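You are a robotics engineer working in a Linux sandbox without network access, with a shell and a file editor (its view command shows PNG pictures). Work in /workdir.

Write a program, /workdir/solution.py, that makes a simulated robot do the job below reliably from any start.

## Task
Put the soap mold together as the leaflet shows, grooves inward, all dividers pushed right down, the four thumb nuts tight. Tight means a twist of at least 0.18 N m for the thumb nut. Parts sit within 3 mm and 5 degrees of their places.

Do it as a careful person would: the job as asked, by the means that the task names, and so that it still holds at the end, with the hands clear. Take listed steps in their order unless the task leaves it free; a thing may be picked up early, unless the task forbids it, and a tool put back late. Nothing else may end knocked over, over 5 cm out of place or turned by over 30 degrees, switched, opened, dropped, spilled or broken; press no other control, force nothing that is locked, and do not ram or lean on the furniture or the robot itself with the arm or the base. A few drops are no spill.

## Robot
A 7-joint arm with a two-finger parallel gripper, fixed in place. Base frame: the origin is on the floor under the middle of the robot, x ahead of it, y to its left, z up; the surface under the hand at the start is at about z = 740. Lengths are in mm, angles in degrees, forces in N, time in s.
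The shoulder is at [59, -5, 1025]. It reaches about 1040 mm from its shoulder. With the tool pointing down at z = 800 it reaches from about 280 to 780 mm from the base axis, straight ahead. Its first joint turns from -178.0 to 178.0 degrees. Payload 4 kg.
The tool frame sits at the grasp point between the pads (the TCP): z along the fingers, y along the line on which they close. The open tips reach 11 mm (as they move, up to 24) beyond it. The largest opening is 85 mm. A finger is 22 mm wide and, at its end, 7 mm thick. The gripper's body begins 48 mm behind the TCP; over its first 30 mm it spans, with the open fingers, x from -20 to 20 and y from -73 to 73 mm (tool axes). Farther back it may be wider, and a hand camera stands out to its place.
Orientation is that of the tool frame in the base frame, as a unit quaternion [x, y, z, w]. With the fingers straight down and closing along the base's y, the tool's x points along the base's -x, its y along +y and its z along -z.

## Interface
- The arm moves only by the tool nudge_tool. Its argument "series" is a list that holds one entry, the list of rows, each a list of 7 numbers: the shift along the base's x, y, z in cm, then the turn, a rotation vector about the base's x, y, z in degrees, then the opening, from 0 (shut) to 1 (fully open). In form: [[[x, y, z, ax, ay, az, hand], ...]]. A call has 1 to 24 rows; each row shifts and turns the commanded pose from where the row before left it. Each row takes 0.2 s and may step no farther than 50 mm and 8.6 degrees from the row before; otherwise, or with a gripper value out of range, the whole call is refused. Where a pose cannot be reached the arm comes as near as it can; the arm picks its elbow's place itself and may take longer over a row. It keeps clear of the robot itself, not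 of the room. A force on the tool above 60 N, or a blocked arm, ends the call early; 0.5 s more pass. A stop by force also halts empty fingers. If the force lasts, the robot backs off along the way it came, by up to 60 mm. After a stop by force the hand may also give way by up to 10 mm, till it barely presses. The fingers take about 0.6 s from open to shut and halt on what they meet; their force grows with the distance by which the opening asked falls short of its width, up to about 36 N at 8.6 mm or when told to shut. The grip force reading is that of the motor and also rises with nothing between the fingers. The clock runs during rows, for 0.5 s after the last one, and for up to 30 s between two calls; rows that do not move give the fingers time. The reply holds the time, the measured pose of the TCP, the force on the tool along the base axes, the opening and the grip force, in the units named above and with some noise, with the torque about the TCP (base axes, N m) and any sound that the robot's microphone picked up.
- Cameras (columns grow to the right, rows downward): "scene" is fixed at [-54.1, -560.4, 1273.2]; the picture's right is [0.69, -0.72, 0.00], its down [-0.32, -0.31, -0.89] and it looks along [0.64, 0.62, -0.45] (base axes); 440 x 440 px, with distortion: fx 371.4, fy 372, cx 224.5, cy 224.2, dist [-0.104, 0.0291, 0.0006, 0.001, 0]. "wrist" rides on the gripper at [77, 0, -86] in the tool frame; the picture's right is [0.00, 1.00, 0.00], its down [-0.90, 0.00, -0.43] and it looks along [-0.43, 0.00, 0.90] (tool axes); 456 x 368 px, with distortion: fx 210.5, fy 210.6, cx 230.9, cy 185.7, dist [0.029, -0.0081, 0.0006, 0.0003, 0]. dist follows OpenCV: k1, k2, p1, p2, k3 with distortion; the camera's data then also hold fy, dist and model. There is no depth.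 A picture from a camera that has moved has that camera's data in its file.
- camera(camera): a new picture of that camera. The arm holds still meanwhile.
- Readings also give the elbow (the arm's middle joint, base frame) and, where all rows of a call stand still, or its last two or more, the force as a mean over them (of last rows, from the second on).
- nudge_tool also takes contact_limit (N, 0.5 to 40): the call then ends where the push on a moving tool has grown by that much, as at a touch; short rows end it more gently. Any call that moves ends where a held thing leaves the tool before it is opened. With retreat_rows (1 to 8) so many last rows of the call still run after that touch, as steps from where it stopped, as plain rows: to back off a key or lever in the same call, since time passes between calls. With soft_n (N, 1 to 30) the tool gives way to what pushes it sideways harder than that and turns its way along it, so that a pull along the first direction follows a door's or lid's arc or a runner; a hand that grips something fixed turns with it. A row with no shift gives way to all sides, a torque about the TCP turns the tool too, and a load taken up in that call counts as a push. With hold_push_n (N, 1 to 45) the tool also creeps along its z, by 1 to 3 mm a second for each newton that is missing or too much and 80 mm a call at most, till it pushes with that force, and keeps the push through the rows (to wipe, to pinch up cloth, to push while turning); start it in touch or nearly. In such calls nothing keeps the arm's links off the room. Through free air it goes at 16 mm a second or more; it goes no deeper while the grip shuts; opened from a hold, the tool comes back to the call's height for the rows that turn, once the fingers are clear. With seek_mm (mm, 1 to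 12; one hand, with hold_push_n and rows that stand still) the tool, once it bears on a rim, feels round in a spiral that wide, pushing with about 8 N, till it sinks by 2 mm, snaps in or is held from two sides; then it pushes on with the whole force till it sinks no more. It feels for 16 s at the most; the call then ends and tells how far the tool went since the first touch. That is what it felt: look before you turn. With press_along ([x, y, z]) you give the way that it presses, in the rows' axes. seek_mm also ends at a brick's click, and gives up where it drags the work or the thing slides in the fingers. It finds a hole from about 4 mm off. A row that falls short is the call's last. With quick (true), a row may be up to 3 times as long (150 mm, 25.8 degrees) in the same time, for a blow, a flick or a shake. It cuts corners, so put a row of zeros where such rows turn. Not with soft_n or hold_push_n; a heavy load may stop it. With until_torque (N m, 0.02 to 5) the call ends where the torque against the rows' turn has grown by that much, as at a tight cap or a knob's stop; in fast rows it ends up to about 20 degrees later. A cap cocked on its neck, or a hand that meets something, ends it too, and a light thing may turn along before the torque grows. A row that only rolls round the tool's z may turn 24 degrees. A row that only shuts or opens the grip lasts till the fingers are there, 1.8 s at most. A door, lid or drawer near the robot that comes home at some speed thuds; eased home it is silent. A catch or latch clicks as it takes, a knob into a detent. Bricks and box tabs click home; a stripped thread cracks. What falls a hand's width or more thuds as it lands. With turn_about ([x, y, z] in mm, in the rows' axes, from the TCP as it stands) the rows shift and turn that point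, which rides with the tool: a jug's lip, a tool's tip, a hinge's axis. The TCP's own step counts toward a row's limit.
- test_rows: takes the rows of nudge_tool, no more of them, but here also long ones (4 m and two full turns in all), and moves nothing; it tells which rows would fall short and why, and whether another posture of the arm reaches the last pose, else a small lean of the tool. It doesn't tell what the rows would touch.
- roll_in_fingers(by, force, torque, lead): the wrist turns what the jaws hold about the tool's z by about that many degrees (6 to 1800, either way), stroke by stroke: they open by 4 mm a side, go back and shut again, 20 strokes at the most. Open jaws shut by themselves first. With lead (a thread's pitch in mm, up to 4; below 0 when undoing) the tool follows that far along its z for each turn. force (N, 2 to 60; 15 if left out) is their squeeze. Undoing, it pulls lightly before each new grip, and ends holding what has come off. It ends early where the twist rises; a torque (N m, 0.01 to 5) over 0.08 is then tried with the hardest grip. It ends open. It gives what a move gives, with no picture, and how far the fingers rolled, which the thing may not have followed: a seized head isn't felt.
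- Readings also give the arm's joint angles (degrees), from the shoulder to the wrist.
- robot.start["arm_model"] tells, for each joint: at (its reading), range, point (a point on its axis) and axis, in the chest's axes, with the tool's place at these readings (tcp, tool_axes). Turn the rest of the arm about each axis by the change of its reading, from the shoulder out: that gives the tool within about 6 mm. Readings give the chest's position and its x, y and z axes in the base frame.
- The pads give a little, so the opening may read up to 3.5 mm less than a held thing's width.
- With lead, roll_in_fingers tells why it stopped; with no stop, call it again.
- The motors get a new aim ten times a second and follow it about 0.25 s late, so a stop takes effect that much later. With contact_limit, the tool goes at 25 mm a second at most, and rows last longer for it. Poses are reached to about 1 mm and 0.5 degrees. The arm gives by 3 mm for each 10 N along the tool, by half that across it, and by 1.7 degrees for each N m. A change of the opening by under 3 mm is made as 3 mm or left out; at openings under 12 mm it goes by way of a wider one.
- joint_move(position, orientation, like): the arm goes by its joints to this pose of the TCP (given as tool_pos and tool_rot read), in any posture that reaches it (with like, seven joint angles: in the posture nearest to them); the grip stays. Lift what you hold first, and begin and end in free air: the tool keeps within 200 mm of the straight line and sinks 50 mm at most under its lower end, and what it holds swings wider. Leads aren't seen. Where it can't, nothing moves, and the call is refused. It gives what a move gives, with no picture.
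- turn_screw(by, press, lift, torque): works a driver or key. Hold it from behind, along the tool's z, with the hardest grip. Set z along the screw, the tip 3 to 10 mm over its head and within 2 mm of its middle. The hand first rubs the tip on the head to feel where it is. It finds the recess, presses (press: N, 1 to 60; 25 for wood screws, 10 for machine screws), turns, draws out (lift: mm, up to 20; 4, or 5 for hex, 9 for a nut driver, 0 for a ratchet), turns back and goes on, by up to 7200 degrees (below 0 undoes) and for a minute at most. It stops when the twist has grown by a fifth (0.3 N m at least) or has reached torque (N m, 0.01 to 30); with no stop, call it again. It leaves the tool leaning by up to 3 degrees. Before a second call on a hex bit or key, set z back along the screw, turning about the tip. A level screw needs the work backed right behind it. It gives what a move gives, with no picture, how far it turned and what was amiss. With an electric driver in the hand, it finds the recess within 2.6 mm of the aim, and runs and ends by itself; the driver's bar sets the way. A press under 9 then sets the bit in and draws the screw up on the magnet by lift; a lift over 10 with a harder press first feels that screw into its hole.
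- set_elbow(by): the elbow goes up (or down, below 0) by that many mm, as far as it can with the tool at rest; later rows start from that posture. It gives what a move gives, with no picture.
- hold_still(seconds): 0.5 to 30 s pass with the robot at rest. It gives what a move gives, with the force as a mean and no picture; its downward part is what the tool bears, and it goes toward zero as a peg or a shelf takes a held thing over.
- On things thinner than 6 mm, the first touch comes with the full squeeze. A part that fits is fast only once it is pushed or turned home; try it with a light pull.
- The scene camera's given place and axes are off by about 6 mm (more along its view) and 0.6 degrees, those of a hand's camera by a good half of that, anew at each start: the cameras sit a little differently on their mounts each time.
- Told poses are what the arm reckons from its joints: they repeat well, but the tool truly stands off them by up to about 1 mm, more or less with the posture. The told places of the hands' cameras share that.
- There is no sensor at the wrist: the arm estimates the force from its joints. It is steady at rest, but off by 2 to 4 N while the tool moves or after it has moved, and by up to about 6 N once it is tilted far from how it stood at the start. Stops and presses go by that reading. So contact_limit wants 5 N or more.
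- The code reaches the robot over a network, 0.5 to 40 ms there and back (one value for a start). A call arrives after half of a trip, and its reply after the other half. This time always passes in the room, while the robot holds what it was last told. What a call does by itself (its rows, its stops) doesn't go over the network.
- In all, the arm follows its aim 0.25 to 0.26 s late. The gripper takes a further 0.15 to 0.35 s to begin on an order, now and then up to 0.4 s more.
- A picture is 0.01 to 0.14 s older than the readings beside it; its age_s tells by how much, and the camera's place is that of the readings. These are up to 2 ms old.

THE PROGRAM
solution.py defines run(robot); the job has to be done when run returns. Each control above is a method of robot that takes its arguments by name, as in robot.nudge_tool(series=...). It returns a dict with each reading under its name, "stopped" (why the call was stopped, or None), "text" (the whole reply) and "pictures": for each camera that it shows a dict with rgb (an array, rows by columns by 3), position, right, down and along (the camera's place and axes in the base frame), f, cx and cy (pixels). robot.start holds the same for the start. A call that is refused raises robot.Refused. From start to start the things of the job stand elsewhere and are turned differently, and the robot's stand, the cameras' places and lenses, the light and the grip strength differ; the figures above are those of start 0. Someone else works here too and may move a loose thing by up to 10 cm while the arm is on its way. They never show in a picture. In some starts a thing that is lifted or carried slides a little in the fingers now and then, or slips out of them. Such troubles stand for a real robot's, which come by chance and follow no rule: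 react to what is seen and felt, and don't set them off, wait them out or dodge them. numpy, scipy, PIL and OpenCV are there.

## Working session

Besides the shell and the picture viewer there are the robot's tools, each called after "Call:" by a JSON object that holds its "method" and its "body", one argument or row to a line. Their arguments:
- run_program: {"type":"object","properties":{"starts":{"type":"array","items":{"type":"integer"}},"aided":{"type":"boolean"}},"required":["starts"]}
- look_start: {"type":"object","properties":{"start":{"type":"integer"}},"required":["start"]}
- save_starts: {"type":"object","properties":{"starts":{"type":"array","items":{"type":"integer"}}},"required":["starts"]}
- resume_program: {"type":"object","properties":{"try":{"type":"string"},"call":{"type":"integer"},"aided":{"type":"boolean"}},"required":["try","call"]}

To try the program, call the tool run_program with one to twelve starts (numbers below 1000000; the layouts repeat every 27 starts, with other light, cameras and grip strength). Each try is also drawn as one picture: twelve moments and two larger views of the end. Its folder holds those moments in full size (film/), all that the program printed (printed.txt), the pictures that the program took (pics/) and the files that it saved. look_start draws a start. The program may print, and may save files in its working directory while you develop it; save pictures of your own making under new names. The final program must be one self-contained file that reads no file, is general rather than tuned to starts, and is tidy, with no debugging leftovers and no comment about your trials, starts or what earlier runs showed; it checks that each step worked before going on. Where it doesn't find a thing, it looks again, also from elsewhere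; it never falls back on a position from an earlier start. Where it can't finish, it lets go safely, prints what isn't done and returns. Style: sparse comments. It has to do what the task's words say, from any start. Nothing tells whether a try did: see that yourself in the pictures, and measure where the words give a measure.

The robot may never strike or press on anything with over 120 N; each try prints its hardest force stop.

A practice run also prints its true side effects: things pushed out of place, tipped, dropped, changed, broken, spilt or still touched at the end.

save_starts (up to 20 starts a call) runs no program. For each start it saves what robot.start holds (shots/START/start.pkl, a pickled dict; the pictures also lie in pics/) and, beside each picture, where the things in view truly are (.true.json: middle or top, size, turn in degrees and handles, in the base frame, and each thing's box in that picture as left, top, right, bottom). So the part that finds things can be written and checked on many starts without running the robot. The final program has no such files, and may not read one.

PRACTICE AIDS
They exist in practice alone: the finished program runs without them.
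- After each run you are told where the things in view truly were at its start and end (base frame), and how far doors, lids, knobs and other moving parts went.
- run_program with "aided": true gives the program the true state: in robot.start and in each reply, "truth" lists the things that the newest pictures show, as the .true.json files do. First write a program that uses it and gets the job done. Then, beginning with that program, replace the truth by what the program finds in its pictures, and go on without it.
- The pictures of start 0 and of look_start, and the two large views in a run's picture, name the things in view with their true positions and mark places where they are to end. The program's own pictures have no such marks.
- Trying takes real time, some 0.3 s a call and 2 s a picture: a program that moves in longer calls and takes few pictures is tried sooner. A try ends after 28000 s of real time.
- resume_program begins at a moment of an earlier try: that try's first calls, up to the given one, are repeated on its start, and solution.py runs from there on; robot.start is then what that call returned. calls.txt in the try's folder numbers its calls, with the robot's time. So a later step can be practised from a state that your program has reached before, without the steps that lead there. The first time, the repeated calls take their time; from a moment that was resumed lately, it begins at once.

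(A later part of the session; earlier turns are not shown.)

```bash
cd /workdir; sed -n 1,520p src/50_job.py
```

```text
# ---------------------------------------------------------------- the mold

class Seat:
    """Where a part belongs on the base.

    rims are the heights over that at which its tips, `tip` from its middle, must find an opening; rest is
    a place beside the seat where it can be pressed level; lead keeps a tip off the bottom of its groove.
    """

    def __init__(self, shape, place, rest, rims, tip=0.0, lead=0.0):
        self.shape, self.T, self.rest, self.rims, self.tip, self.lead = shape, flat(*place), rest, rims, tip, lead
        self.part = None


def seats():
    top, both = BASE_H + WALL_H, (-1, 1)
    return ([Seat(SIDE, (0, s * STUD_Y, BASE_H, 90 + 90 * s), (12, 0, STUD_TOP - BASE_H), STUD_STEPS - BASE_H, STUD_X)
             for s in both]
            + [Seat(END, (s * END_X, 0, BASE_H, 90 * s), (0, 13, WALL_H), [WALL_H], END.length / 2, 2.0) for s in both]
            + [Seat(LONG, (0, -s * LONG_Y, BASE_H, 90 + 90 * s), (0, STUD_Y - LONG_Y, WALL_H), [WALL_H], LONG.length / 2, 1.5)
               for s in both]
            + [Seat(CROSS, (s * CROSS_X, 0, BASE_H, 90), (6, 12, WALL_H), [WALL_H], CROSS.length / 2, 0.5) for s in (0, -1, 1)]
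            + [Seat(BATTEN, (s * STUD_X, 0, top, 90), (0, 65 * s, 0), STUD_STEPS - top, STUD_Y) for s in both]
            + [Seat(NUT, (x, y, top + BATTEN_H), (0, -0.45 * y, 0), [NUT_H]) for x, y in (STUDS[i] for i in (0, 3, 1, 2))])


# offsets (along the part, away from the blocked tip; across it) that are tried in turn
GROOVE_FEELERS = [(0, 0), (0.8, 0.5), (0.8, -0.5), (1.8, 0), (1, 2), (1, -2), (2.8, 0.5), (2.2, -2), (2.2, 2), (-1, 0), (3.8, 0)]
HOLE_FEELERS = [(0, 0)] + [(r * np.cos(a), r * np.sin(a)) for r, count, first in ((1.3, 6, 0), (2.4, 6, 0.5), (2.6, 6, 0), (3.6, 12, 0.5))
                           for a in (np.argsort(np.arange(count) % 2, kind='stable') + first) * 2 * np.pi / count]
WIGGLES = [(0, 0)] + [(s * b, s * a) for b, a in ((0, 0.6), (0.7, 0), (0, 1.2), (0.7, 0.9), (0.7, -0.9), (1.4, 0))
                      for s in (1, -1)]
# offsets through which a tip is swung on a rim until it drops in
GROOVE_SWING = [(0.7, 1.3), (-0.7, 1.3), (-0.7, -1.3), (0.7, -1.3)]
HOLE_SWING = [(along, way * across) for along, way in ((0, 1), (1.1, -1), (-1.1, 1)) for across in (-3.5, 0, 3.5)]
THREAD_H = 6.0
TORQUE = 0.3


def headroom(shape):
    """The clearance under a carried part that allows for its sliding down in the fingers."""
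    return min(shape.height, 32) + 12


class Job:
    def __init__(self, robot):
        self.arm, self.seats = Arm(robot), seats()
        self.untested = [s for s in self.seats if s.shape is NUT]
        self.board = self.base = None
        self.held = self.grip = self.full_grip = self.span = self.origin = None
        self.loose, self.views, self.surveys, self.white = [], [], 0, np.ones(3, np.float32)
        self.homes, self.attempt, self.random = {}, 0, np.random.default_rng(0)

    @property
    def placed(self):
        return [s.part for s in self.seats if s.part]

    @property
    def scene(self):
        return [self.base] + self.placed + self.loose

    def whim(self):
        """A chance cost, so that a step that failed is not done in the same way again."""
        return self.random.uniform(0, 15 * self.attempt)

    def obstacles(self, but=None):
        return [Part(BOARD, self.board), Part(RACKS, self.board), Part(POSTS, self.base.T)] + [
            p for p in self.scene if p is not but]

    def floor(self, xy):
        """The height of the table, the board or the mold at this place."""
        tops = [TABLE_Z]
        for part in [Part(BOARD, self.board), self.base] + self.placed:
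            local, boxes = apply(inv(part.T), (*xy, 0))[:2], part.shape.boxes
            tops += list(part.T[2, 3] + boxes[((boxes[:, 0, :2] < local) & (local < boxes[:, 1, :2])).all(1), 1, 2])
        return max(tops)

    # ------------------------------------------------------------ moving and looking

    def go(self, T, z=TRAVEL_Z):
        """To T, over everything on the table."""
        arm, here = self.arm, self.arm.aimed
        z += 55 * max(abs(here[2, 1]), abs(T[2, 1]))
        if self.held:
            hang = max(A[2, 3] - apply(A @ self.grip, self.held.shape.points)[:, 2].min() for A in (here, T))
            z = max(z, BOARD_Z + STUD_TOP + 20 + hang)
        near = norm((T - here)[:2, 3]) < 15 and norm(difference(here, T)[3:]) < 8
        stop = arm.move(*([] if near else [raised(A, z) for A in (here, T) if A[2, 3] < z - 1]), T)
        if stop == OUT_OF_REACH:
            arm.move(raised(arm.aimed, z + 60))
            arm.unfold(raised(T, z + 60))
            stop = arm.move(T)
        if not stop and norm((arm.T - T)[:3, 3]) > 3:
            log('   LAG', difference(arm.T, T))  #DBG
            arm.follow([T] * 3)
            arm.aimed = arm.T
            stop = arm.move(T)
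        if stop:
            raise Trouble('the arm was stopped on its way')
        self.check_held()

    def look_at(self, point, eye_z=1000.0):
        if self.board is not None:
            point = apply(self.board, np.clip(apply(inv(self.board), point), (-480, -250, 0), (540, 130, 100)))
        if self.held:
            self.go(vantage(point, eye_z + 70, self.arm.mount, (10, 0)))
        else:
            self.arm.asked = FULL_OPENING
            self.go(vantage(point, eye_z, self.arm.mount))
        return self.look()

    def look(self):
        view = self.arm.look()
        view.soft *= self.white
        if self.held:
            self.held.T = view.hand @ self.grip
            view.carried = [Part(self.held.shape, self.held.T)]
        keep_view(view)  #DBG
        return view

    def spot_base(self):
        """The base's rough pose, and the views that it took."""
        self.arm.unfold(aim((500, 80, 1020), 0, 25))
        views = []
        for y in (None, -150, 330):
            views.append(self.look() if y is None else self.look_at(np.array([650, y, BOARD_Z]), 1120))
            bases = [Part(BASE, flat(x, y, BOARD_Z, yaw - 180))
                     for x, y, yaw in Plan(views, BASE, BOARD_Z + BASE_H, WORK_AREA).rectangles(*LINER, 3)]
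            for base in bases:
                fit(views, [base], (10, 10, 6, 0.5, 0.5, 5), view_error=FIXED)
                log('    cand', describe(base))  #DBG
            base = max(bases, key=lambda p: p.support, default=None)
            if base and base.support > 0.5:
                return Part(BASE, flat(*base.T[:2, 3], BOARD_Z, yaw_of(base.T))), views
        raise Trouble('the base is not in sight')

    def find_base(self):
        """Finds the base, and corrects the camera's mount and colours on it."""
        for _ in range(3):
            rough, views = self.spot_base()
            for offset, side, lean in (((-90, -170, 930), 0, 15), ((-30, -50, 895), 100, 0), ((-100, 0, 900), 0, 30),
                                       ((-40, 0, 885), 0, 0), ((-30, 50, 895), -100, 0), ((-90, 170, 930), 0, 15)):
                self.go(raised(aim(rough.T[:3, 3] * [1, 1, 0] + offset, side, lean), 0), 880)
                views.append(self.look())
            before = self.arm.mount.copy()  #DBG
            self.base = calibrate(views, rough)
            log('base', describe(self.base), 'mount', untwist(inv(before) @ self.arm.mount))  #DBG
            if self.base.support > 0.5:
                break
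        if self.base.support < 0.35:
            raise Trouble('the base could not be measured')
        self.base.T = flat(*self.base.T[:3, 3], yaw_of(self.base.T))
        liner = apply(self.base.T, [(x, y, BASE_H) for x in (-70, 0, 70) for y in (-50, 0, 50)])
        self.white = 220 / np.median(np.vstack([v.colours(liner, []) for v in views]), axis=0).astype(np.float32)
        for view in views:
            view.soft *= self.white
        self.views = views

    def missing(self, shape):
        return sum(s.shape is shape and not s.part for s in self.seats) - sum(p.shape is shape for p in self.loose)

    def survey(self):
        """Looks over the whole table, each time from other places, for the parts that are missing."""
        anchor = flat(*apply(self.base.T, (0, -35, 0))[:2], BOARD_Z, -90) if self.board is None else self.board
        dx, dy = ((0, 0), (45, 60), (-45, -50), (0, 100))[self.surveys % 4]
        views = [] if self.surveys else self.views
        self.surveys += 1
        for x, y in ((215, 0), (410, 30), (110, -135), (-110, -135), (-235, -40), (-400, 30), (-260, 70)):
            views.append(self.look_at(apply(anchor, (x + dx, y + dy, 20)), 1040))
        if self.surveys > 1:
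            views += self.mold_views()
        for shape in (END, LONG, CROSS, SIDE, BATTEN, NUT):
            if shape is SIDE and self.board is None:
                self.board = self.board_under_racks()
                if self.board is None:
                    return
            if self.missing(shape) > 0:
                self.loose += find(shape, views, self.table_area(), self.scene, self.floor, self.missing(shape), self.surveys > 1)
        for p in self.loose:  #DBG
            log('  loose', describe(p))  #DBG

    def find_dropped(self, shape, point):
        views = [self.look_at(np.r_[point[:2] + offset, 770], 1030) for offset in ((0, -60), (50, 0), (0, 60), (-50, 0))]
        found = find(shape, views, self.table_area(point, 220), self.scene, self.floor, 1, True)
        self.loose += found
        log('  DROPPED', point, *map(describe, found))  #DBG

    def table_area(self, point=SHOULDER, reach=1000):
        """The part of the table that lies within this reach of a point."""
        if self.board is None:
            return WORK_AREA
        corners = np.sort(apply(self.board, [(x, y, 0) for x in TABLE_AREA[::2] for y in TABLE_AREA[1::2]])[:, :2], axis=0)
        low, high = corners[:2].mean(0), corners[2:].mean(0)
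        return np.clip(around(np.clip(point[:2], low, high), reach), [*low, *low], [*high, *high])

    def board_under_racks(self):
        boards = [flat(*p.T[:2, 3], BOARD_Z, wrap(2 * yaw_of(p.T)) / 2 - 90) @ flat(-slot, 0, 0)
                  for p in self.loose for slot in RACK_SLOTS[p.shape.name]]

        def misfit(T):
            return sum(min(20, *(norm(apply(T, (x, 0, 0))[:2] - p.T[:2, 3]) for x in RACK_SLOTS[p.shape.name]))
                       for p in self.loose)
        return min(boards, key=misfit) if len(self.loose) > 2 else None

    def shift_mold(self, T):
        change = flat(*T[:2, 3], BOARD_Z, yaw_of(T)) @ inv(self.base.T)
        for part in [self.base] + self.placed:
            part.T = change @ part.T

    def drawn_mold(self):
        """The mold so far as one rigid part, with everything exactly in its seat."""
        return merged([self.base] + [Part(s.shape, self.base.T @ s.T) for s in self.seats if s.part])

    def track_mold(self, views, start=None):
        """Corrects the mold's pose as a whole; tells whether the views bear it out."""
        mold = self.drawn_mold()
        if start is not None:
            mold.T = start
        fit(views, [mold], (5, 5, 0.1, 0.05, 0.05, 2), self.loose, (4, 2.5, 1.5, 1.5))
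        log('  track', describe(mold), 'moved', untwist(inv(self.base.T) @ mold.T))  #DBG
        if mold.support > 0.5:
            self.shift_mold(mold.T)
        return mold.support > 0.5

    def search_mold(self, views):
        """Finds the mold anew, by its liner or by the top of a side."""
        area, starts = around(self.base.T[:2, 3], 240), []
        if self.seats[0].part:
            for x, y, yaw in Plan(views, SIDE, BOARD_Z + BASE_H + WALL_H, area).rectangles(SIDE.length, SIDE.width, 4):
                starts += [flat(x, y, BOARD_Z, yaw - 180) @ flat(0, s * STUD_Y, 0) for s in (-1, 1)]
        for x, y, yaw in Plan(views, BASE, BOARD_Z + BASE_H, area).rectangles(*LINER, 2):
            starts.append(flat(x, y, BOARD_Z, yaw - 180))
        molds = [Part(self.drawn_mold().shape, T) for T in starts]
        for mold in molds:
            fit(views, [mold], (10, 10, 0.5, 0.05, 0.05, 4), reaches=(6, 4, 2.5, 1.5), view_error=FIXED)
            log('    cand', describe(mold))  #DBG
        return bool(molds) and self.track_mold(views, max(molds, key=lambda p: p.support).T)

    def mold_views(self, spread=60, eye_z=1000):
        points = [apply(self.base.T, (x, -10, 60)) for x in (-spread, spread)]
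        return [self.look_at(p, eye_z) for p in sorted(points, key=lambda p: norm(p - self.arm.aimed[:3, 3]))]

    def check_mold(self):
        """Measures the mold and each part in it."""
        for spread, eye_z in ((60, 1000), (130, 1060), (30, 1120)):
            views = self.mold_views(spread, eye_z)
            if self.track_mold(views):
                break
            if self.search_mold(views):
                views = self.mold_views()
                if self.track_mold(views):
                    break
        else:
            raise Trouble('the mold is not in sight')
        for seat in self.seats:
            if seat.part:
                seat.part.T = self.base.T @ seat.T
        fit(views, [self.base] + self.placed, [(1, 1, 0.1, 0, 0, 0.3)] + [
            (1, 0.7, 1.5, 0.7, 0.5 * (p.shape is not NUT), 0.3 * (p.shape is not NUT)) for p in self.placed],
            self.loose, (3, 2, 1.5, 1.5))
        log('   base', describe(self.base))  #DBG
        log('   high', *['%.1f/%.2f' % (self.excess(s), s.part.support) for s in self.seats if s.part])  #DBG
        return views

    def excess(self, seat):
        """How far the higher tip of a placed part stands above its seat."""
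        T = inv(self.base.T @ seat.T) @ seat.part.T
        return T[2, 3] + abs(T[2, 0]) * seat.shape.length / 2

    def mold_stayed(self, view):
        mold = merged([self.base] + self.placed)
        fit([view], [mold], (5, 5, 0.1, 0.05, 0.05, 2), self.loose, view_error=2 * VIEW_ERROR)
        moved = untwist(inv(self.base.T) @ mold.T)
        log('  stayed', describe(mold), 'moved', moved)  #DBG
        return mold.support > 0.4 and norm(moved[:2]) < 3.5 and abs(moved[5]) < 1

    def mold_lies(self, view):
        """Whether the mold is seen to lie flat on the board."""
        molds = [merged([self.base] + self.placed) for _ in range(2)]
        for mold, reaches in zip(molds, ((4, 2.5, 1.5), (12, 9, 6, 4, 2.5, 1.5))):
            fit([view], [mold], (8, 8, 15, 5, 5, 2), self.loose, reaches, FIXED)
        mold = max(molds, key=lambda p: p.support)
        log('  lies', describe(mold))  #DBG
        return mold.support > 0.48 and (tilt_of(mold.T) < 2 or mold.T[2, 3] < BOARD_Z + 3)

    def inspect(self, part):
        """Measures a loose part from close by; it may have been moved."""
        self.loose.remove(part)
        shape = part.shape
        for eye_z in (985, 985, 1060, 985):
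            along, across = (turn(Z * yaw_of(part.T)) * (0.15 * shape.length, 35, 0)).T[:2]
            if shape is NUT:
                along, across = X * 15, Y * 50
            points = [middle(part) + s * (along + across) for s in (-1, 1)]
            views = [self.look_at(p, eye_z) for p in sorted(points, key=lambda p: norm(p - self.arm.aimed[:3, 3]))]
            near = refine(part, views, self.scene, self.floor)
            log('  near', describe(near))  #DBG
            if near.support < 0.75:
                others = find(shape, views, self.table_area(middle(part), 140), self.scene, self.floor, 1, fallen(part))
                near = others[0] if others and others[0].support > near.support + 0.05 else near
            if shape is not NUT and 0.3 < near.support < 0.9:
                near = slid(near, views, self.scene)
                log('  slid', describe(near))  #DBG
            if credible(near, self.scene):
                settled, part = norm(middle(near) - middle(part)) < 40 and eye_z < 1000, near
                if settled and part.support > 0.52:
                    self.loose.append(part)
                    self.level(part, views)
                    return part, views
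        raise Trouble(f'the {shape.name} is not where it was')

    def level(self, part, views):
        """Measures a part that stands squarely on the board or the table with that known."""
        floor = self.floor(middle(part)[:2])
        if tilt_of(part.T) < {NUT: 8, BATTEN: 1.5}.get(part.shape, 2) and abs(part.T[2, 3] - floor) < 3.5:
            part.T = flat(*middle(part)[:2], floor, yaw_of(part.T))
            part.slack = (4, 4, 0.3, 0.05, 0.05, 2 * (part.shape is not NUT))
        fit(views, [part], part.slack, self.scene, (2.5, 1.5, 1.5))
        log('  level', describe(part), part.slack[2])  #DBG

    # ------------------------------------------------------------ picking and laying down

    def has_room(self, hand):
        """Whether the hand and the wrist stay over the table."""
        ends = apply(inv(self.board), apply(hand, [(0, 0, 0), (0, 0, -WRIST_TO_TCP)]))
        return ends[:, 0].min() > TABLE_AREA[0] + 35 and ends[:, 0].max() < TABLE_AREA[2] and ends[:, 1].max() < TABLE_AREA[3]

    def plan_grasp(self, part, grasps, goals=()):
        """The best of these grasps that is clear and also serves at one of the goals, and that goal."""
        options = []
        for G, goal in product(grasps, goals or [None]):
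            ends = [part.T @ G.hand] + ([goal @ G.squared] if goals else [])
            if all(reachable(shifted(T, Z * z)) for T, top in zip(ends, (45, 90)) for z in (0, top)) and self.has_room(ends[0]):
                strain = sum(0.1 * abs(lean_and_roll(T)[1]) + max(0, norm(wrist_of(T)) - 705) for T in ends)
                options.append((G.cost + strain + self.whim(), G, goal))
        others, studs = self.obstacles(part), [Part(POSTS, self.base.T)]
        for _, G, goal in sorted(options, key=lambda o: o[0]):
            hand, span = part.T @ G.hand, span_of(part.shape, G.squared)
            if goals and (clearance(goal @ G.squared, span + 12, studs) < 4 if goal[2, 2] > 0.5
                          else clearance(goal @ G.squared, span + 12, others) < 2):
                continue
            for opening in G.opening + np.array([16, 9]):
                way = [(hand, o) for o in np.linspace(opening, span, 3)]
                if fallen(part) or abs(hand[2, 1]) > 0.1:
                    out = way_out(part, hand)
                    way += [(shifted(hand, 22 * out), opening)] + [(shifted(hand, 45 * out + Z * z), max(opening, 50)) for z in (0, 40)]
                if all(clearance(T, o, others) > 0.7 for T, o in way):
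                    return G._replace(opening=opening), goal
        return None, None

    def rack_places(self, shape):
        return [self.homes[shape], self.homes[shape] @ HALF_TURN] if shape in self.homes else []

    def perches(self, part):
        """Poses flat across the near side's top from which a part can be taken by its faces."""
        studs = apply(self.base.T, [(x, y, BASE_H + WALL_H + 2) for x, y in STUDS])
        for x, yaw in product((80, 40, 0), (60, -60, 90, -90)):
            perch = Part(part.shape, self.base.T @ flat(np.copysign(x, yaw), -STUD_Y, BASE_H + WALL_H, yaw) @ laid_flat(part))
            if gap(studs, perch).min() > 11 and self.plan_grasp(perch, face_grasps(perch), self.rack_places(part.shape))[0]:
                yield perch.T

    def plan_nut_grasp(self, nut):
        """A grasp from which the nut can be turned upright, or halfway there."""
        axis, options = nut.T[:3, 2], []
        ways = range(-90, 91, 15) if abs(axis[2]) > 0.99 else heading(axis) + np.array([0, 180])
        for way, lean in product(ways, NUT_LEANS):
            cost = min(unrest(inv(aim((0, 0, 0), way, lean)) @ nut.T, then) for then in NUT_LEANS) + 0.8 * abs(lean)
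            for opening, depth in product((42, 37), (9, 6, 4.5, 3, 1.5)):
                T = nut_grasp(nut, way, lean, depth)
                if reachable(T) and reachable(shifted(T, Z * 45)) and self.has_room(T):
                    fit_cost = 0.1 * abs(wrap(way)) + 3 * abs(depth - 6 - abs(lean) / 15) - opening
                    options.append((cost + fit_cost + self.whim() / 3, T, opening))
        others = self.obstacles(nut)
        for _, T, opening in sorted(options, key=lambda o: o[0]):
            if clearance(T, opening, others) > 1.7:
                along = unit(np.cross(axis, T[:3, 1]))
                nut.T = pose(nut.T[:3, 3], np.c_[along, np.cross(axis, along), axis])
                nut.slack = nut.slack if axis[2] > 0.99 else (2, 2, 2, 2, 2, 0)
                return Grasp(inv(nut.T) @ T, inv(nut.T) @ T, opening, 0)
        return None

    def pick(self, part, views, G):
        arm, shape = self.arm, part.shape
        out, span = way_out(part, part.T @ G.hand), span_of(shape, G.squared)
        by_edges, exact = abs(G.squared[2, 1]) > 0.5, np.allclose(G.hand, G.squared) and not fallen(part)
        arm.asked = max(G.opening, 50)
        self.go(shifted(part.T @ G.hand, 45 * out))
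        view, again = self.look(), Part(shape, part.T)
        fit([view], [again], (2, 2, 0.5, 0.2, 0.2, 0.5), [p for p in self.scene if p is not part], (4, 2.5, 1.5), FIXED)
        log('  above', describe(again))  #DBG
        if again.support < min(0.5, 0.6 * part.support) and not fallen(part):
            raise Trouble(f'the {shape.name} is not where it was')
        fit(views + [view], [part], part.slack, self.scene, (3, 2, 1.5))
        part.T = arm.T @ inv(view.hand) @ part.T
        log('  found', describe(part))  #DBG
        arm.grip(G.opening)
        goal = part.T @ G.hand
        blocked = arm.move(shifted(goal, 36 * out), goal, step=12, contact_limit=12)
        if not blocked:
            if by_edges and arm.slide(-6 * out, step=3, contact_limit=6):
                arm.slide(1.5 * out)
            arm.grip(0)
        rep(arm, '  gripped', goal)  #DBG
        if blocked or not span - 4.2 < arm.opening < (span + 2.2 if exact else G.opening - 5):
            arm.grip(G.opening)
            arm.move(shifted(goal, 45 * out), step=15)
            raise Trouble(f'the fingers did not get hold of the {shape.name}')
        self.loose.remove(part)
        self.held, self.origin, self.full_grip, self.span = part, part.T, inv(G.squared), span
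        if shape.name in RACK_SLOTS and not fallen(part) and part.T[2, 3] < BOARD_Z + 4:
            self.homes[shape] = flat(*part.T[:2, 3], BOARD_Z, yaw_of(part.T))
        # the pads square the part and set it in the middle; only in their plane is it as it was seen
        self.grip = twist(untwist(inv(arm.T) @ goal) * (1, 0, 1, 0, 1, 0)) @ self.full_grip
        arm.slide(Z * 45, step=15)
        self.check_held()
        if abs(arm.T[2, 1]) > 0.1 and shape not in (BATTEN, NUT) and not by_edges:
            self.go(raised(flat(*part.T[:2, 3], TRAVEL_Z, yaw_of(part.T)) @ G.squared, 0))

    def check_held(self):
        if self.held and self.arm.opening < max(1.5, self.span - 5):
            raise Dropped('a part slipped out of the fingers')

    def release(self, rise=50):
        arm, part = self.arm, self.held
        arm.slide(Z * max(0.0, arm.T[2, 3] - arm.aimed[2, 3] - 1))
        part.T, self.held = arm.T @ self.grip, None
        arm.grip(arm.opening + 12)
        arm.move(raised(arm.aimed, arm.aimed[2, 3] + rise), step=20)
        return part

    def free_places(self, shape, near, others):
        """Poses on the board with room for this shape and the fingers, the best first."""
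        deep = int(170 - max(30, 0.4 * shape.length))
        spots = apply(self.board, [(x, y, 0) for x in range(-410, 411, 10) for y in range(-deep, min(deep, 100) + 1, 10)])
        spine = np.linspace(-0.5, 0.5, 9)[:, None] * (shape.length - shape.width) * self.board[:3, 1] + Z * 8
        room = np.min([gap(spots[:, None] + spine, p).min(1) + 10 * (p.shape is RACKS)
                       for p in others if p.shape is not BOARD], axis=0) - shape.width / 2
        cost = np.linalg.norm(spots - near, axis=1) + 40 * np.maximum(0, 35 - room)
        return [flat(*spots[i], yaw_of(self.board) + 90) for i in np.argsort(cost) if room[i] > 12]

    def lay_down(self, place, slot=None):
        """Lowers the held part on to a place, or feels it into a rack's slot."""
        arm, shape = self.arm, self.held.shape
        self.go(shifted(place, Z * headroom(shape)) @ inv(self.grip))
        if not (slot and self.feel_in(slot, place, 0)):
            arm.slide(-Z * (self.height_over(place) + 6), step=5, contact_limit=7)
        rep(arm, '  laid down', place @ inv(self.grip))  #DBG
        part = self.release(headroom(shape) + 6)
        part.T = place
        self.loose.append(part)

    def handiest(self, places):
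        """Of these poses for the held part, the one that suits the wrist best."""
        return min(places, key=lambda T: (not reachable(T @ inv(self.grip)), abs(lean_and_roll(T @ inv(self.grip))[1])))

    def put_back(self, near=None, keep_clear=()):
        """Frees the hand: the held part goes back to its rack, or on to a free place."""
        shape, near = self.held.shape, self.origin[:3, 3] if near is None else near
        if shape is not NUT and abs(self.grip[1, 2]) > 0.5:
            return self.lay_down(self.origin)
        if shape in self.homes:
            self.straighten()
            return self.lay_down(self.handiest(self.rack_places(shape)), Seat(shape, (0, 0, 0), None, [RAIL_H], 64))
        turns, others = [pose(), HALF_TURN], self.obstacles() + list(keep_clear)
        if shape is NUT:
            hand = aim((0, 0, 0), 0, min(NUT_LEANS, key=lambda lean: unrest(self.grip, lean)))
            nut = hand @ self.grip
            lowest = min(apply(nut, NUT.points)[:, 2].min(),
                         apply(hand, [(x, 0, tip_length(NUT.width)) for x in (-11, 11)])[:, 2].min() - 1)
            nut = shifted(nut, -np.r_[apply(nut, Z * NUT_H / 2)[:2], lowest])
            turns = [flat(0, 0, 0, way) @ nut for way in (0, 40, -40)]
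            log('  lay nut', tilt_of(nut), tilt_of(hand))  #DBG
        for place in self.free_places(shape, near, others):
            for T in (place @ R for R in turns):
                hand = T @ inv(self.grip)
                if (all(reachable(shifted(hand, Z * z), 705) for z in (0, 110))
                        and clearance(shifted(hand, Z * 4), shape.width + 12, others) > 3):
                    return self.lay_down(T)
        self.lay_down(self.origin)

    def graspable(self, part):
        if part.shape is NUT:
            return bool(self.plan_nut_grasp(part))
        grasps = list(top_grasps(part.shape)) if part.shape is BATTEN or not fallen(part) else list(edge_grasps(part))
        return bool(self.plan_grasp(part, grasps if part.shape is BATTEN else [*grasps, *face_grasps(part)])[0])

    def plan_push(self, part):
        """The shut hand behind the part, and the shift that brings the part to where it can be grasped."""
        others, start, options = self.obstacles(part), part.T, []
        for angle, aside in product(range(0, 360, 45 if part.shape is NUT else 90), (0, 0.35, -0.35)):
            if aside and (angle % 180 == 0 or part.shape is NUT):
                continue
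            frame = flat(*middle(part)[:2], 0, yaw_of(start) + angle) @ flat(0, aside * part.shape.length, 0)
            points = apply(inv(frame) @ start, part.shape.points)
            points = points[np.abs(points[:, 1]) < 25]
            rear = points[points[:, 0] < points[:, 0].min() + 3]
            tips = [aim(apply(frame, (rear[:, 0].min() - 16, 0, rear[:, 2].min() + 2)), yaw_of(frame) + side, lean)
                    for lean in (0, 20, 35) for side in (0, 90, 180, 270)]
            hands = [shifted(T, Z * FINGER_HALF_WIDTH * abs(T[2, 0])) @ flat(0, 0, -tip_length(0)) for T in tips]
            for length in (15, 30, 50, 75, 100):
                way = frame[:3, 0] * (length + 15)
                hands = [T for T in hands if all(reachable(shifted(T, by)) and clearance(shifted(T, by + 3 * Z), 0, others) > 1.5
                                                 for by in (0 * Z, 45 * Z, way / 2, way))]
                part.T = shifted(start, frame[:3, 0] * length)
                free = hands and not any(overlap(part, p) for p in others) and apply(inv(self.board), core(part))[:, 1].min() > -180
                if free:
                    options.append((not self.graspable(part), length + 3 * self.whim(), aside, hands[0], way))
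                part.T = start
                if not free or not options[-1][0]:
                    break
        if not options:
            raise Trouble(f'the {part.shape.name} lies where the fingers cannot get at it')
        return min(options, key=lambda o: (o[0], (-o[1] if o[0] else o[1]) + 150 * abs(o[2])))[3:]

    def push(self, part):
        arm, (T, way) = self.arm, self.plan_push(part)
        arm.asked = 0.0
        self.go(shifted(T, Z * 45))
```

```bash
cd /workdir; sed -n 520,1066p src/50_job.py
```

```text
        self.go(shifted(T, Z * 45))
        log('  PUSH', describe(part), way, untwist(T))  #DBG
        if arm.move(shifted(T, -Z * 6), step=5, contact_limit=6):
            arm.slide(Z * 1.2)
        start = arm.T
        arm.slide(way, step=5, contact_limit=15)
        moved = norm((arm.T - start)[:2, 3])
        rep(arm, '  pushed %.0f' % moved, T)  #DBG
        part.T = shifted(part.T, unit(way) * max(0, moved - 6))
        arm.slide(-4 * unit(way))
        arm.slide(Z * 50, step=15)
        self.check_mold()

    def ready(self, part, views, near=None, keep_clear=()):
        """Brings a part that cannot be taken as it lies one step nearer to standing freely."""
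        shape, place = part.shape, None
        if shape is NUT:
            G = self.plan_nut_grasp(part)
        else:
            upright = shape is BATTEN or not fallen(part)
            G = self.plan_grasp(part, top_grasps(shape, SKEWS), self.rack_places(shape))[0] if upright else None
            if not G and shape is not BATTEN:
                G = self.plan_grasp(part, face_grasps(part), self.rack_places(shape))[0]
        if not G and fallen(part) and shape is not BATTEN:
            places = (list(islice(self.perches(part), 3)) if self.seats[0].part else
                      [T @ laid_flat(part) for T in self.free_places(shape, middle(part), self.obstacles(part))[:60:4]])
            G, place = self.plan_grasp(part, edge_grasps(part), places) if places else (None, None)
        log('  READY', describe(part), G and (untwist(G.hand), G.opening, G.cost), place is not None)  #DBG
        if not G:
            return self.push(part)
        self.pick(part, views, G)
        if place is None:
            self.put_back(near, keep_clear)
        else:
            self.lay_down(place)

    def pull_needed(self):
        """How far the mold has to come toward the robot for the hand to stand upright over every stud."""
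        for pull in range(0, 250, 2):
            studs = apply(self.base.T, [(x, y - pull, STUD_TOP + 40) for x, y in STUDS])
            if (all(norm(wrist_of(aim(p))) < (724 if pull == 0 else 719) for p in studs)
                    and apply(inv(self.board), studs)[:, 1].max() < (145 if pull == 0 else 130)):
                return pull
        raise Trouble('the mold stands out of reach')

    def bring_near(self):
        pull, arm = self.pull_needed(), self.arm
        if not pull:
            return
        swept = Part(BASE, self.base.T @ flat(0, -pull, 0))
        log('pull', pull)  #DBG
        for _ in range(8):
            nuts = [p for p in self.loose if p.shape is NUT and gap(middle(p), swept) < NUT_R + 14]
            if not nuts:
                break
            self.ready(*self.inspect(nuts[0]), None, [swept])
        self.check_mold()
        side = self.seats[0].part
        T = min((side.T @ grasp(SIDE, CROSS_X / 2, way, 0, 22) for way in (0, 180)), key=lambda T: abs(lean_and_roll(T)[1]))
        arm.asked = SIDE.width + 18
        self.go(shifted(T, Z * 40))
        if arm.move(T, step=12, contact_limit=12):
            raise Trouble('the fingers met something beside the near side')
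        arm.grip(0)
        start = arm.T
        arm.slide(-self.base.T[:3, 1] * (pull + 1), step=6)
        rep(arm, '  pulled', arm.aimed)  #DBG
        self.shift_mold(shifted(self.base.T, (arm.T - start)[:3, 3] * [1, 1, 0]))
        arm.move(arm.T)
        arm.grip(SIDE.width + 18)
        arm.slide(Z * 50, step=20)
        self.check_mold()

    # ------------------------------------------------------------ seating

    def aim_of(self, seat, like):
        """The seat's pose, taken from the parts that it engages, and turned the way of `like`."""
        T = self.base.T @ seat.T
        holders = {END: (SIDE, [(s * END_X, 5, 0) for s in (-1, 1)]), LONG: (END, [(s * LONG_Y, 1.5, 0) for s in (-1, 1)]),
                   CROSS: (LONG, [(s * CROSS_X, 0, 0) for s in (-1, 0, 1)])}
        if seat.shape in holders:
            shape, marks = holders[seat.shape]
            a, b = (min(apply(p.T, np.add(marks, Z * 0.8 * WALL_H)), key=lambda w: norm(w - T[:3, 3]))
                    for p in self.placed if p.shape is shape)
            skew = wrap(2 * (heading(b - a) - yaw_of(T))) / 2
            T = flat(*(a + b)[:2] / 2, T[2, 3], yaw_of(T) + skew * (0.3 if seat.shape is CROSS else 1))
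        if seat.shape is SIDE:
            T = T @ flat(0, -0.3, 0)
        if seat.shape is NUT:
            return flat(*T[:3, 3], heading(T[:3, 3] - SHOULDER))
        return T if T[:3, 0] @ like[:3, 0] > 0 else T @ HALF_TURN

    def rest_of(self, seat, goal):
        return shifted(goal, (self.base.T @ seat.T)[:3, :3] @ seat.rest)

    def hover(self, seat, like):
        """Brings the held part over its rest and checks that the mold is there; gives the seat's pose."""
        for _ in range(4):
            goal = self.aim_of(seat, like)
            if not reachable(shifted(goal, Z * (seat.rims[0] + 5)) @ inv(self.grip), 732):
                raise Trouble('the mold has been moved out of reach')
            T = shifted(self.rest_of(seat, goal), Z * headroom(seat.shape)) @ inv(self.grip)
            self.go(raised(T, 0), max(TRAVEL_Z, T[2, 3]))
            view = self.look_with_part()
            log('   true', truth_of(TRUE_NAME[seat.shape], self.held.T[:3, 3]), 'mine', middle(self.held))  #DBG
            if self.mold_stayed(view):
                return goal
            self.check_mold()
        raise Trouble('the mold keeps moving')

    def look_with_part(self):
        """Takes a picture, and corrects the grip if it shows a side or batten clearly elsewhere in the fingers."""
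        view = self.look()
        if self.held.shape not in (SIDE, BATTEN):
            return view
        pinch, tries, view.carried = self.pinch(), [], []
        for angle, along in product((0, -6, 6, -12, 12), (0, -8, 8, -16, 16)):
            tries.append(Part(self.held.shape, self.held.T @ pose(pinch, turn(Y * angle)) @ pose(along * X - pinch)))
            fit([view], tries[-1:], (6, 0.3, 3, 0.3, 4, 0.3), (), (7, 4, 2.5, 1.5), FIXED)
            if tries[0].support > 0.65:
                break
        best = max(tries, key=lambda p: p.support * min(1, p.seen / (tries[0].seen + 1)))
        off, view.carried = untwist(inv(self.held.T) @ best.T), [best]
        log('   in hand %.2f %.2f' % (tries[0].support, best.support), off)  #DBG
        if best.support > 0.7 and (abs(off[0]) > 2.5 or abs(off[4]) > 5):
            self.grip = self.grip @ twist(off * (1, 0, 1, 0, 1, 0))
            log('   MISGRIP')  #DBG
        return view

    def pinch(self):
        """The middle of the pads' hold, in the held part's frame."""
        shape, hand = self.held.shape, inv(self.grip)
        z = shape.height - min(16, shape.height / 2)
        return hand[:3, 3] + hand[:3, 2] * (z - hand[2, 3]) / hand[2, 2]

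    def pivot(self, angle):
        """Takes into account that the held part has turned between the pads."""
        self.grip = self.grip @ pose(self.pinch(), turn(Y * angle)) @ pose(-self.pinch())

    def settle(self, rest):
        """Presses the held part level on a rest, which tells how it sits in the fingers; mends a slid grip."""
        arm, shape = self.arm, self.held.shape
        for _ in range(3):
            T = rest @ inv(self.grip)
            arm.move(shifted(T, Z * min(arm.aimed[2, 3] - T[2, 3], headroom(shape) - 5)))
            touched = arm.move(shifted(T, -Z * 10), step=5, contact_limit=10)
            self.check_held()
            if not touched:
                return False
            arm.slide(-Z * 6, step=3)
            x = untwist(inv(arm.T @ self.grip) @ rest)
            self.pivot(x[4])
            self.grip = self.grip @ flat(0, 0, rest[2, 3] - (arm.T @ self.grip)[2, 3])
            slid = (inv(self.grip) - inv(self.full_grip))[2, 3]
            log('   settle', x, 'slid %.1f' % slid, 'F', arm.force)  #DBG
            arm.move(shifted(arm.T, -Z * 0.5))
            if -3.5 < slid < min(10, shape.height / 3):
                arm.slide(Z * 5)
                return True
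            arm.grip(max(shape.width + 6, 12.5))
            arm.slide(-Z * (slid - 1), step=5, contact_limit=8)
            arm.grip(0)
            self.grip = self.grip @ flat(0, 0, rest[2, 3] - (arm.T @ self.grip)[2, 3])
            log('   REGRIP', arm.opening)  #DBG
            self.check_held()
            arm.slide(Z * 5)
        return False

    def straighten(self):
        """Levels the held part lengthwise on the near side's top."""
        rest = self.handiest([self.base.T @ flat(0, -STUD_Y, BASE_H + WALL_H, yaw) for yaw in (0, 180)])
        self.go(shifted(rest, Z * headroom(self.held.shape)) @ inv(self.grip))
        return self.settle(rest)

    def lags(self, tip):
        """How much higher than commanded the held part's two tips are."""
        tips = apply(self.grip, [(tip, 0, 0), (-tip, 0, 0)])
        return (apply(self.arm.T, tips) - apply(self.arm.aimed, tips))[:, 2]

    def height_over(self, goal):
        return (self.arm.T @ self.grip)[2, 3] - goal[2, 3]

    def feel_in(self, seat, goal, first, shove=0.0):
        """Feels one tip after the other past each rim and pushes the part home; tells whether it went.

        Once the first tip is in its groove it is drawn against the bottom, by shove more than should be needed.
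        """
        arm, tip = self.arm, seat.tip
        along, across, heights = 0.0, np.zeros(2), np.full(2, seat.rims[0] + 4.0)

        def hand(dx=0.0, dy=0.0):
            sway = across + dy
            slope = np.degrees(np.array([0, heights[1] - heights[0], sway[0] - sway[1]]) / (2 * tip))
            return goal @ pose((along + dx, sway.mean(), heights.mean()), turn(slope)) @ inv(self.grip)

        def passes(i, rim, path):
            swing = [(0, 0)] * 3 + (GROOVE_SWING if seat.lead else HOLE_SWING) + [(0, 0)] * 2
            for moves in (zip(np.r_[2, 2, np.linspace(-1.2, -3.3, len(swing) - 2)], swing), [(-min(6.0, rim - 1), (0, 0))]):
                for height, (dx, dy) in moves:
                    heights[i] = rim + height
                    path.append(hand(dx, dy if seat.lead else dy * np.eye(2)[i]))
                arm.follow(path)
                path, lag = [], self.lags(tip)[i]
                log('    feel', rim, i, height, np.array([along, across[i]]), 'lag', self.lags(tip), 'F', arm.force)  #DBG
                if lag > 1.6:
                    lever_arm, yielded = (1 - 2 * i) * tip - self.pinch()[0], max(0.0, -height - lag - 0.6)
                    self.pivot(-np.degrees(0.7 * yielded * lever_arm / max(abs(lever_arm), tip) ** 2))
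                    return False
            return True

        def sinks(rim, rock):
            if rock:
                heights[:] = self.height_over(goal) - 2.5
                arm.follow([hand(0, rock * np.sin(a) * np.array([1, -1])) for a in np.arange(17) * np.pi / 4])
            for depth in (9, 12):
                heights[:] = max(rim - depth, 1)
                arm.follow([hand()])
            log('    step %.1f' % heights[0], 'rock', rock, 'lag', self.lags(tip), 'F', arm.force)  #DBG
            return self.lags(tip).max() < 2.6

        arm.move(shifted(arm.aimed, Z * max(0.0, hand()[2, 3] - arm.aimed[2, 3])), hand(), step=15)
        for rim in seat.rims:
            heights[:] = rim + 2.5
            if arm.move(hand(), step=5, contact_limit=10):
                return False
            for i in (first, 1 - first):
                away = 2 * i - 1
                centre = (along + away * (seat.lead if i == first else 2 * seat.lead + shove), across[i])
                for back, aside in GROOVE_FEELERS if seat.lead else HOLE_FEELERS[:None if rim == seat.rims[0] else 13]:
                    heights[i] = rim + 2
                    lifted = hand()
                    along, across[i] = centre[0] + back * away, centre[1] + aside
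                    if passes(i, rim, [lifted]):
                        break
                else:
                    return False
            along -= (seat.lead + shove / 2) * away
            if not any(sinks(rim, rock) for rock in ((0, 3.5) if rim > seat.rims[-1] else (0,))):
                return False
        centre = (along, across.copy())
        for back, aside in WIGGLES if seat.shape is CROSS else WIGGLES[:4]:
            heights[:] = self.height_over(goal) + 2 * bool(back or aside)
            along, across = centre[0] + back, centre[1] + aside
            arm.follow([hand()] * 2)
            heights[:] = -4
            arm.move(hand(), step=3, contact_limit=11)
            log('    sink', (back, aside), 'level %.1f' % self.height_over(goal), 'lag', self.lags(tip), 'F', arm.force)  #DBG
            if self.height_over(goal) < 3:
                arm.move(shifted(arm.T, -Z * 10), step=3)
                log('    press', 'level %.1f' % self.height_over(goal), 'lag', self.lags(tip), 'F', arm.force)  #DBG
                if self.height_over(goal) < 1.5:
                    return True
        return False

    def feel_on(self, seat, goal):
        """Feels the held nut over the stud's tip and down to the thread; tells whether it went."""
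        arm, rim = self.arm, seat.rims[0]

        def hand(offset, height):
            return goal @ flat(*offset, height) @ inv(self.grip)

        last = (0, 0)
        arm.move(shifted(arm.aimed, Z * (rim + 4 - self.height_over(goal))), hand(last, rim + 4), step=15)
        for offset in HOLE_FEELERS:
            arm.follow([hand(last, rim + 2)] + [hand(offset, rim + z) for z in (2, 2, -1, -4)])
            last = offset
            log('    feel nut', np.array(offset), 'level %.1f' % self.height_over(goal), 'F', arm.force)  #DBG
            if self.height_over(goal) < rim - 2.2:
                arm.move(hand(offset, THREAD_H - 3), step=2)
                log('    thread', 'level %.1f' % self.height_over(goal), 'F', arm.force)  #DBG
                if self.height_over(goal) < THREAD_H + 2:
                    return True
        return False

    def shake_down(self, goal):
        """Nudges a part that hangs on the studs to and fro between open fingers; tells whether it slid down."""
        arm = self.arm
        arm.move(arm.T)
        for along in (1.2, -2.4, 1.2, 0):
            arm.grip(self.span + 4)
            sweep = np.linspace(3, 6.5, 21) * np.sin(np.arange(21) * np.pi / 4)
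            arm.follow([shifted(arm.aimed, goal[:3, 1] * aside) for aside in sweep])
            if self.held.shape is BATTEN:
                return True
            arm.grip(0)
            log('   SHAKE', arm.opening)  #DBG
            if arm.opening < self.span - 5:
                return True
            arm.slide(goal[:3, 0] * along)
        return False

    def withdraw(self, seat, goal):
        """Lifts the held part straight out of its seat; tells whether it came away without the mold."""
        arm, low, rise = self.arm, self.arm.T, seat.rims[0] + 25 - self.height_over(goal)
        for sway in (0, 1.5, 3):
            steps = np.linspace(0, rise, int(abs(rise) / (3 if sway else 8)) + 2)
            arm.follow([shifted(low, Z * z + goal[:3, 1] * sway * np.sin(z / 2)) for z in steps])
            if seat.shape is NUT or self.mold_lies(self.look_with_part()):
                return True
            log('   HOOKED')  #DBG
            arm.move(shifted(low, -Z * 2), step=5)
        return False

    def insert(self, seat, like):
        """Brings the held part into its seat, a nut only on to its thread; gives the seat's pose.

        A part that has stuck on its way down is left there, to be pressed home.
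        """
        for attempt in range(4):
            level = attempt > 0 and seat.shape in (END, CROSS) and self.straighten()
            goal = self.hover(seat, like)
            first = (attempt + ((goal @ inv(self.grip))[:3, 0] @ goal[:3, 0] < 0)) % 2
            shove = attempt * (seat.shape in (END, LONG))
            felt = level or self.settle(self.rest_of(seat, goal))
            if felt and (self.feel_on(seat, goal) if seat.shape is NUT else self.feel_in(seat, goal, int(first), shove)):
                return goal
            log('   FAILED', truth_of(TRUE_NAME[seat.shape], self.held.T[:3, 3]), 'mine', middle(self.held))  #DBG
            self.check_held()
            on_studs = felt and len(seat.rims) > 1 and self.height_over(goal) < seat.rims[1] + 4
            if on_studs and self.shake_down(goal) or not self.withdraw(seat, goal):
                return goal
            self.check_mold()
        raise Trouble(f'the {seat.shape.name} does not go in')

    def press_down(self, seat):
        """Presses on a placed part with the fingertips; gives how far it still stands above its seat."""
        arm, shape, excess = self.arm, seat.shape, []
        arm.asked = 0.0
        for x in (0,) if shape is NUT else (-0.3 * shape.length, 0.3 * shape.length):
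            top = apply(self.base.T @ seat.T, (x, 0, shape.height))
            T = aim(top + Z * (tip_length(0) - 1), heading(top))
            self.go(raised(shifted(T, Z * 30), 0), 890)
            arm.move(shifted(T, -Z * 5), step=5, contact_limit=10)
            arm.slide(-Z * 8, step=3)
            excess.append(arm.T[2, 3] - T[2, 3])
            arm.slide(Z * 35)
        log('  PRESS', shape.name, np.array(excess))  #DBG
        return max(excess)

    def faces_out(self, part, views):
        """Whether a placed part fits the views better with its grooves on the other side."""
        rivals = [Part(part.shape, T) for T in ways_round(part)]
        for rival in rivals:
            fit(views, [rival], (1, 0.7, 1, 0.5, 0.3, 0.3), [p for p in self.scene if p is not part], (2.5, 1.5, 1.5), FIXED)
        log('   grooves %.2f %.2f' % (rivals[0].support, rivals[1].support))  #DBG
        return rivals[1].support > rivals[0].support

    def verify(self, newest):
        """Presses down whatever looks high; the newest part counts as loose again if it stays so or faces out."""
        views, part, fault = self.check_mold(), newest.part, None
        for seat in self.seats:
            if seat.part and seat.shape is not NUT and (
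                    self.excess(seat) > 2 or part.support < 0.5 if seat is newest else self.excess(seat) > 3.5):
                if self.press_down(seat) > 2 and seat is newest:
                    fault = 'is not right down'
        if part.shape in (SIDE, END) and self.faces_out(part, views) and self.faces_out(part, self.mold_views(110, 985)):
            part.T, fault = part.T @ HALF_TURN, 'has its grooves outward'
        if fault:
            self.loose.append(part)
            newest.part = None
            raise Trouble(f'the {part.shape.name} {fault}')

    # ------------------------------------------------------------ nuts

    def nut_hand(self, seat, height, roll=0.0):
        """The hand around a nut that is this high over its seat, with the fingertips clear of the batten."""
        p = np.r_[seat.part.T[:2, 3], (self.base.T @ seat.T)[2, 3] + height + 6 + tip_length(NUT.width) - 1]
        return aim(p, heading(p - SHOULDER) + roll)

    def cinch(self, seat, height):
        """Turns a nut on with the hardest grip; tells whether it became so tight that the pads slipped.

        The fingers part as they climb a corner of the nut, which takes about twice the twist asked for.
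        """
        arm, openings, slipped = self.arm, [], 0
        arm.move(self.nut_hand(seat, height, 75))
        arm.grip(0)
        if arm.opening < NUT.width - 6:
            seat.part = None
            raise Dropped('a nut is not on its stud')
        while len(openings) < 30 and slipped < 7 and not arm.spin(-5):
            openings.append(arm.opening)
            slipped += bool(slipped or arm.opening > min(openings) + 1.15)
        log('  cinch', slipped, openings, 'yaw', self.look() and truth_of('thumb nut', seat.part.T[:3, 3]))  #DBG
        arm.grip(NUT.width + 10)
        return slipped == 7

    def screw(self, seat, height, loose=True):
        """Runs the nut between the fingers down from this height; tells whether it came tight at the bottom."""
        arm, tight = self.arm, False
        for _ in range(8):
            if loose:
                rolled, stop = arm.roll(720, TORQUE)
                height -= rolled / 360
                loose = not stop and height > 0.05
                arm.slide(Z * (self.nut_hand(seat, max(0.0, height)) - arm.aimed)[2, 3])
            else:
                tight = self.cinch(seat, max(0.0, height))
                if tight or height < -2:
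                    break
                height, loose = height - 0.4, True
        log('  screwed', height, tight)  #DBG
        arm.move(raised(arm.aimed, arm.aimed[2, 3] + 40), step=20)
        return tight and height < 1.5

    def tighten(self, seat):
        """Feels whether a nut is on its stud, right down and tight, and makes it so."""
        arm = self.arm
        for attempt in range(4):
            height = max(0.0, self.press_down(seat))
            arm.asked = NUT.width + 14
            T = self.nut_hand(seat, height)
            self.go(shifted(T, Z * 25), 890)
            if arm.move(T, step=8, contact_limit=10):
                raise Trouble('the fingers met something beside a nut')
            if attempt > 1 and height > 2:
                height -= arm.roll(-432, 2 * TORQUE)[0] / 360
            if self.screw(seat, height, attempt > 1):
                return
        raise Trouble('a nut does not come tight')

    # ------------------------------------------------------------ steps

    def next_loose(self, seat):
        """The part to take for this seat: first what lies on the mold, then what has fallen and can be raised."""
        goal = self.base.T @ seat.T

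        def rank(part):
            clear = (np.abs(apply(inv(self.base.T), core(part))[:, :2]) > (160, 115)).any(1).all()
            flipped = part.shape is END and part.T[:3, 0] @ goal[:3, 0] < 0
            return clear, fallen(part) != bool(self.seats[0].part), flipped, norm((part.T - goal)[:3, 3]) + 5 * self.whim()

        for looks in range(4):
            parts = [p for p in self.loose if p.shape is seat.shape]
            if parts and self.board is not None and (looks or self.missing(seat.shape) <= 0):
                return min(parts, key=rank)
            if looks < 3:
                self.survey()
        raise Trouble(f'no {seat.shape.name} is in sight')

    def fetch(self, seat):
        """Picks up a part for this seat; gives the pose in which it is to go there."""
        part, goal = self.next_loose(seat), self.base.T @ seat.T
        for _ in range(6):
            part, views = self.inspect(part)
            if part.shape is NUT:
                G, way = self.plan_nut_grasp(part), goal
            else:
                G, way = self.plan_grasp(part, top_grasps(part.shape),
                                         [goal] if part.shape in (SIDE, END) else [goal, goal @ HALF_TURN])
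            if not G:
                self.ready(part, views, goal[:3, 3])
                part = part if self.seats[0].part else self.next_loose(seat)
                continue
            log('  plan', untwist(G.hand @ inv(aim((0, 0, 0)))), G.opening)  #DBG
            self.pick(part, views, G)
            if part.shape is not NUT or unrest(self.grip, 0) < 2.5:
                return way
            self.put_back()
        raise Trouble(f'the {seat.shape.name} cannot be taken')

    def fill(self, seat):
        if self.seats[0].part:
            self.bring_near()
        goal = self.insert(seat, self.fetch(seat))
        if seat.shape is NUT:
            seat.part, self.held = self.held, None
            seat.part.T = goal
            keep_job(self, 'nut')  #DBG
            if not self.screw(seat, THREAD_H):
                self.check_mold()
                self.tighten(seat)
        else:
            seat.part = self.release()
            seat.part.T = goal
        self.verify(seat)

    def free_hand(self):
        """Lays down what is held and lifts the hand clear."""
        arm = self.arm
        if self.held:
            self.put_back()
        arm.grip(max(arm.asked, arm.opening + 10))
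        arm.move(raised(arm.aimed, TRAVEL_Z), step=20)

    def recover(self, trouble):
        """Frees the hand and looks for what has fallen."""
        point = self.arm.T[:3, 3]
        lost, self.held = (self.held, None) if isinstance(trouble, Dropped) else (None, self.held)
        self.free_hand()
        self.check_mold()
        if lost:
            self.find_dropped(lost.shape, point)

    def assemble(self):
        """Fills the seats in their order and then goes over the nuts once more."""
        troubles, trouble = Counter(), None
        while self.untested:
            seat = next((s for s in self.seats if not s.part), self.untested[0])
            log('=== seat', self.seats.index(seat), seat.shape.name, 'call', self.arm.robot.calls, self.arm.reading['joint angles'])  #DBG
            keep_job(self, '%d_%d' % (self.seats.index(seat), self.arm.robot.calls))  #DBG
            self.attempt = troubles[seat]
            try:
                if trouble:
                    self.recover(trouble)
                    trouble = None
                if seat.part:
                    self.bring_near()
                    self.tighten(seat)
                    self.check_mold()
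                    self.untested.remove(seat)
                else:
                    self.fill(seat)
            except (Trouble, ValueError) as error:
                log('RETRY', error, '' if isinstance(error, Trouble) else traceback.format_exc())  #DBG
                trouble, troubles[seat] = error, self.attempt + 1
                if self.attempt > 6:
                    raise

    def give_up(self):
        """Lets go: on a free place if it can, else on whatever is underneath."""
        try:
            self.free_hand()
        except Trouble:
            if self.held:
                self.arm.slide(Z * (TABLE_Z - self.arm.aimed[2, 3]), step=5, contact_limit=7)
            self.held = None
            self.free_hand()

    def undone(self):
        empty = Counter(s.shape.name for s in self.seats if not s.part)
        return [f'{count} x {name} to put in' for name, count in empty.items()] + [f'{len(self.untested)} x nut to make tight']


def run(robot):
    robot = Spy(robot)  #DBG
    job = Job(robot)
    try:
        job.find_base()
        job.survey()
        job.assemble()
        print('The mold is assembled and its four nuts are tight.')
    except Exception as error:
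        log('TROUBLE', traceback.format_exc())  #DBG
        print(f'Stopped: {error}. Not done: {", ".join(job.undone())}.')
        with suppress(Exception):
            job.give_up()
```

```bash
cd /workdir; ls runs/031_start39 | head -20; grep -n "leant\|hardest" runs/031_start39/log.txt | cut -c1-260 | head -20; echo; grep -ln "leant" runs/*/log.txt; echo; awk '$1+0>=400 && $1+0<=600' runs/031_start39/log.txt | head -5
```

```text
calls.txt
film
film.png
job_0_28.pkl
job_10_526.pkl
job_11_568.pkl
job_11_823.pkl
job_12_635.pkl
job_12_847.pkl
job_13_692.pkl
job_13_872.pkl
job_14_763.pkl
job_14_903.pkl
job_1_70.pkl
job_2_112.pkl
job_3_147.pkl
job_4_182.pkl
job_5_218.pkl
job_6_253.pkl
job_6_264.pkl
315: 485    TEXT the wrist leant on something, up to 50 N
316: 485    TEXT hardest press of base, trunk or arm so far: 46 N
318: 485    TEXT hardest press of base, trunk or arm so far: 46 N
319: 487    TEXT the wrist leant on something, up to 6 N
320: 487    TEXT hardest press of base, trunk or arm so far: 46 N
323: 488    TEXT hardest press of base, trunk or arm so far: 46 N
324: 490    TEXT hardest press of base, trunk or arm so far: 46 N
325: 495    TEXT hardest press of base, trunk or arm so far: 46 N
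327: 497    TEXT hardest press of base, trunk or arm so far: 46 N
332: 500    TEXT hardest press of base, trunk or arm so far: 46 N
334: 501    TEXT hardest press of base, trunk or arm so far: 46 N
340: 508    TEXT the wrist leant on something, up to 5 N
341: 508    TEXT hardest press of base, trunk or arm so far: 46 N
345: 509    TEXT hardest press of base, trunk or arm so far: 46 N
346: 510    TEXT the wrist leant on something, up to 63 N
347: 510    TEXT hardest press of base, trunk or arm so far: 63 N
349: 511    TEXT the wrist leant on something, up to 13 N
350: 511    TEXT hardest press of base, trunk or arm so far: 63 N
351: 512    TEXT the wrist leant on something, up to 50 N
352: 512    TEXT hardest press of base, trunk or arm so far: 63 N

runs/031_start39/log.txt

 403   gripped [525.  -88.  785.2] err [ 0.31 -0.5   0.42] [-0.18  0.35 -0.1 ] F [-1.2, -1.0, 1.9] [0.08, -0.07, 0.05] w 3.9 39.3 
 407    STOP stopped in row 9: the held thing left the tool; the commanded pose is now the measured one
 407    TEXT heard: thud
 407 RETRY a part slipped out of the fingers 
 407 === seat 6 cross divider call 264 [-1.7, 37.5, -28.0, 83.2, 19.0, 64.5, -29.4]
```

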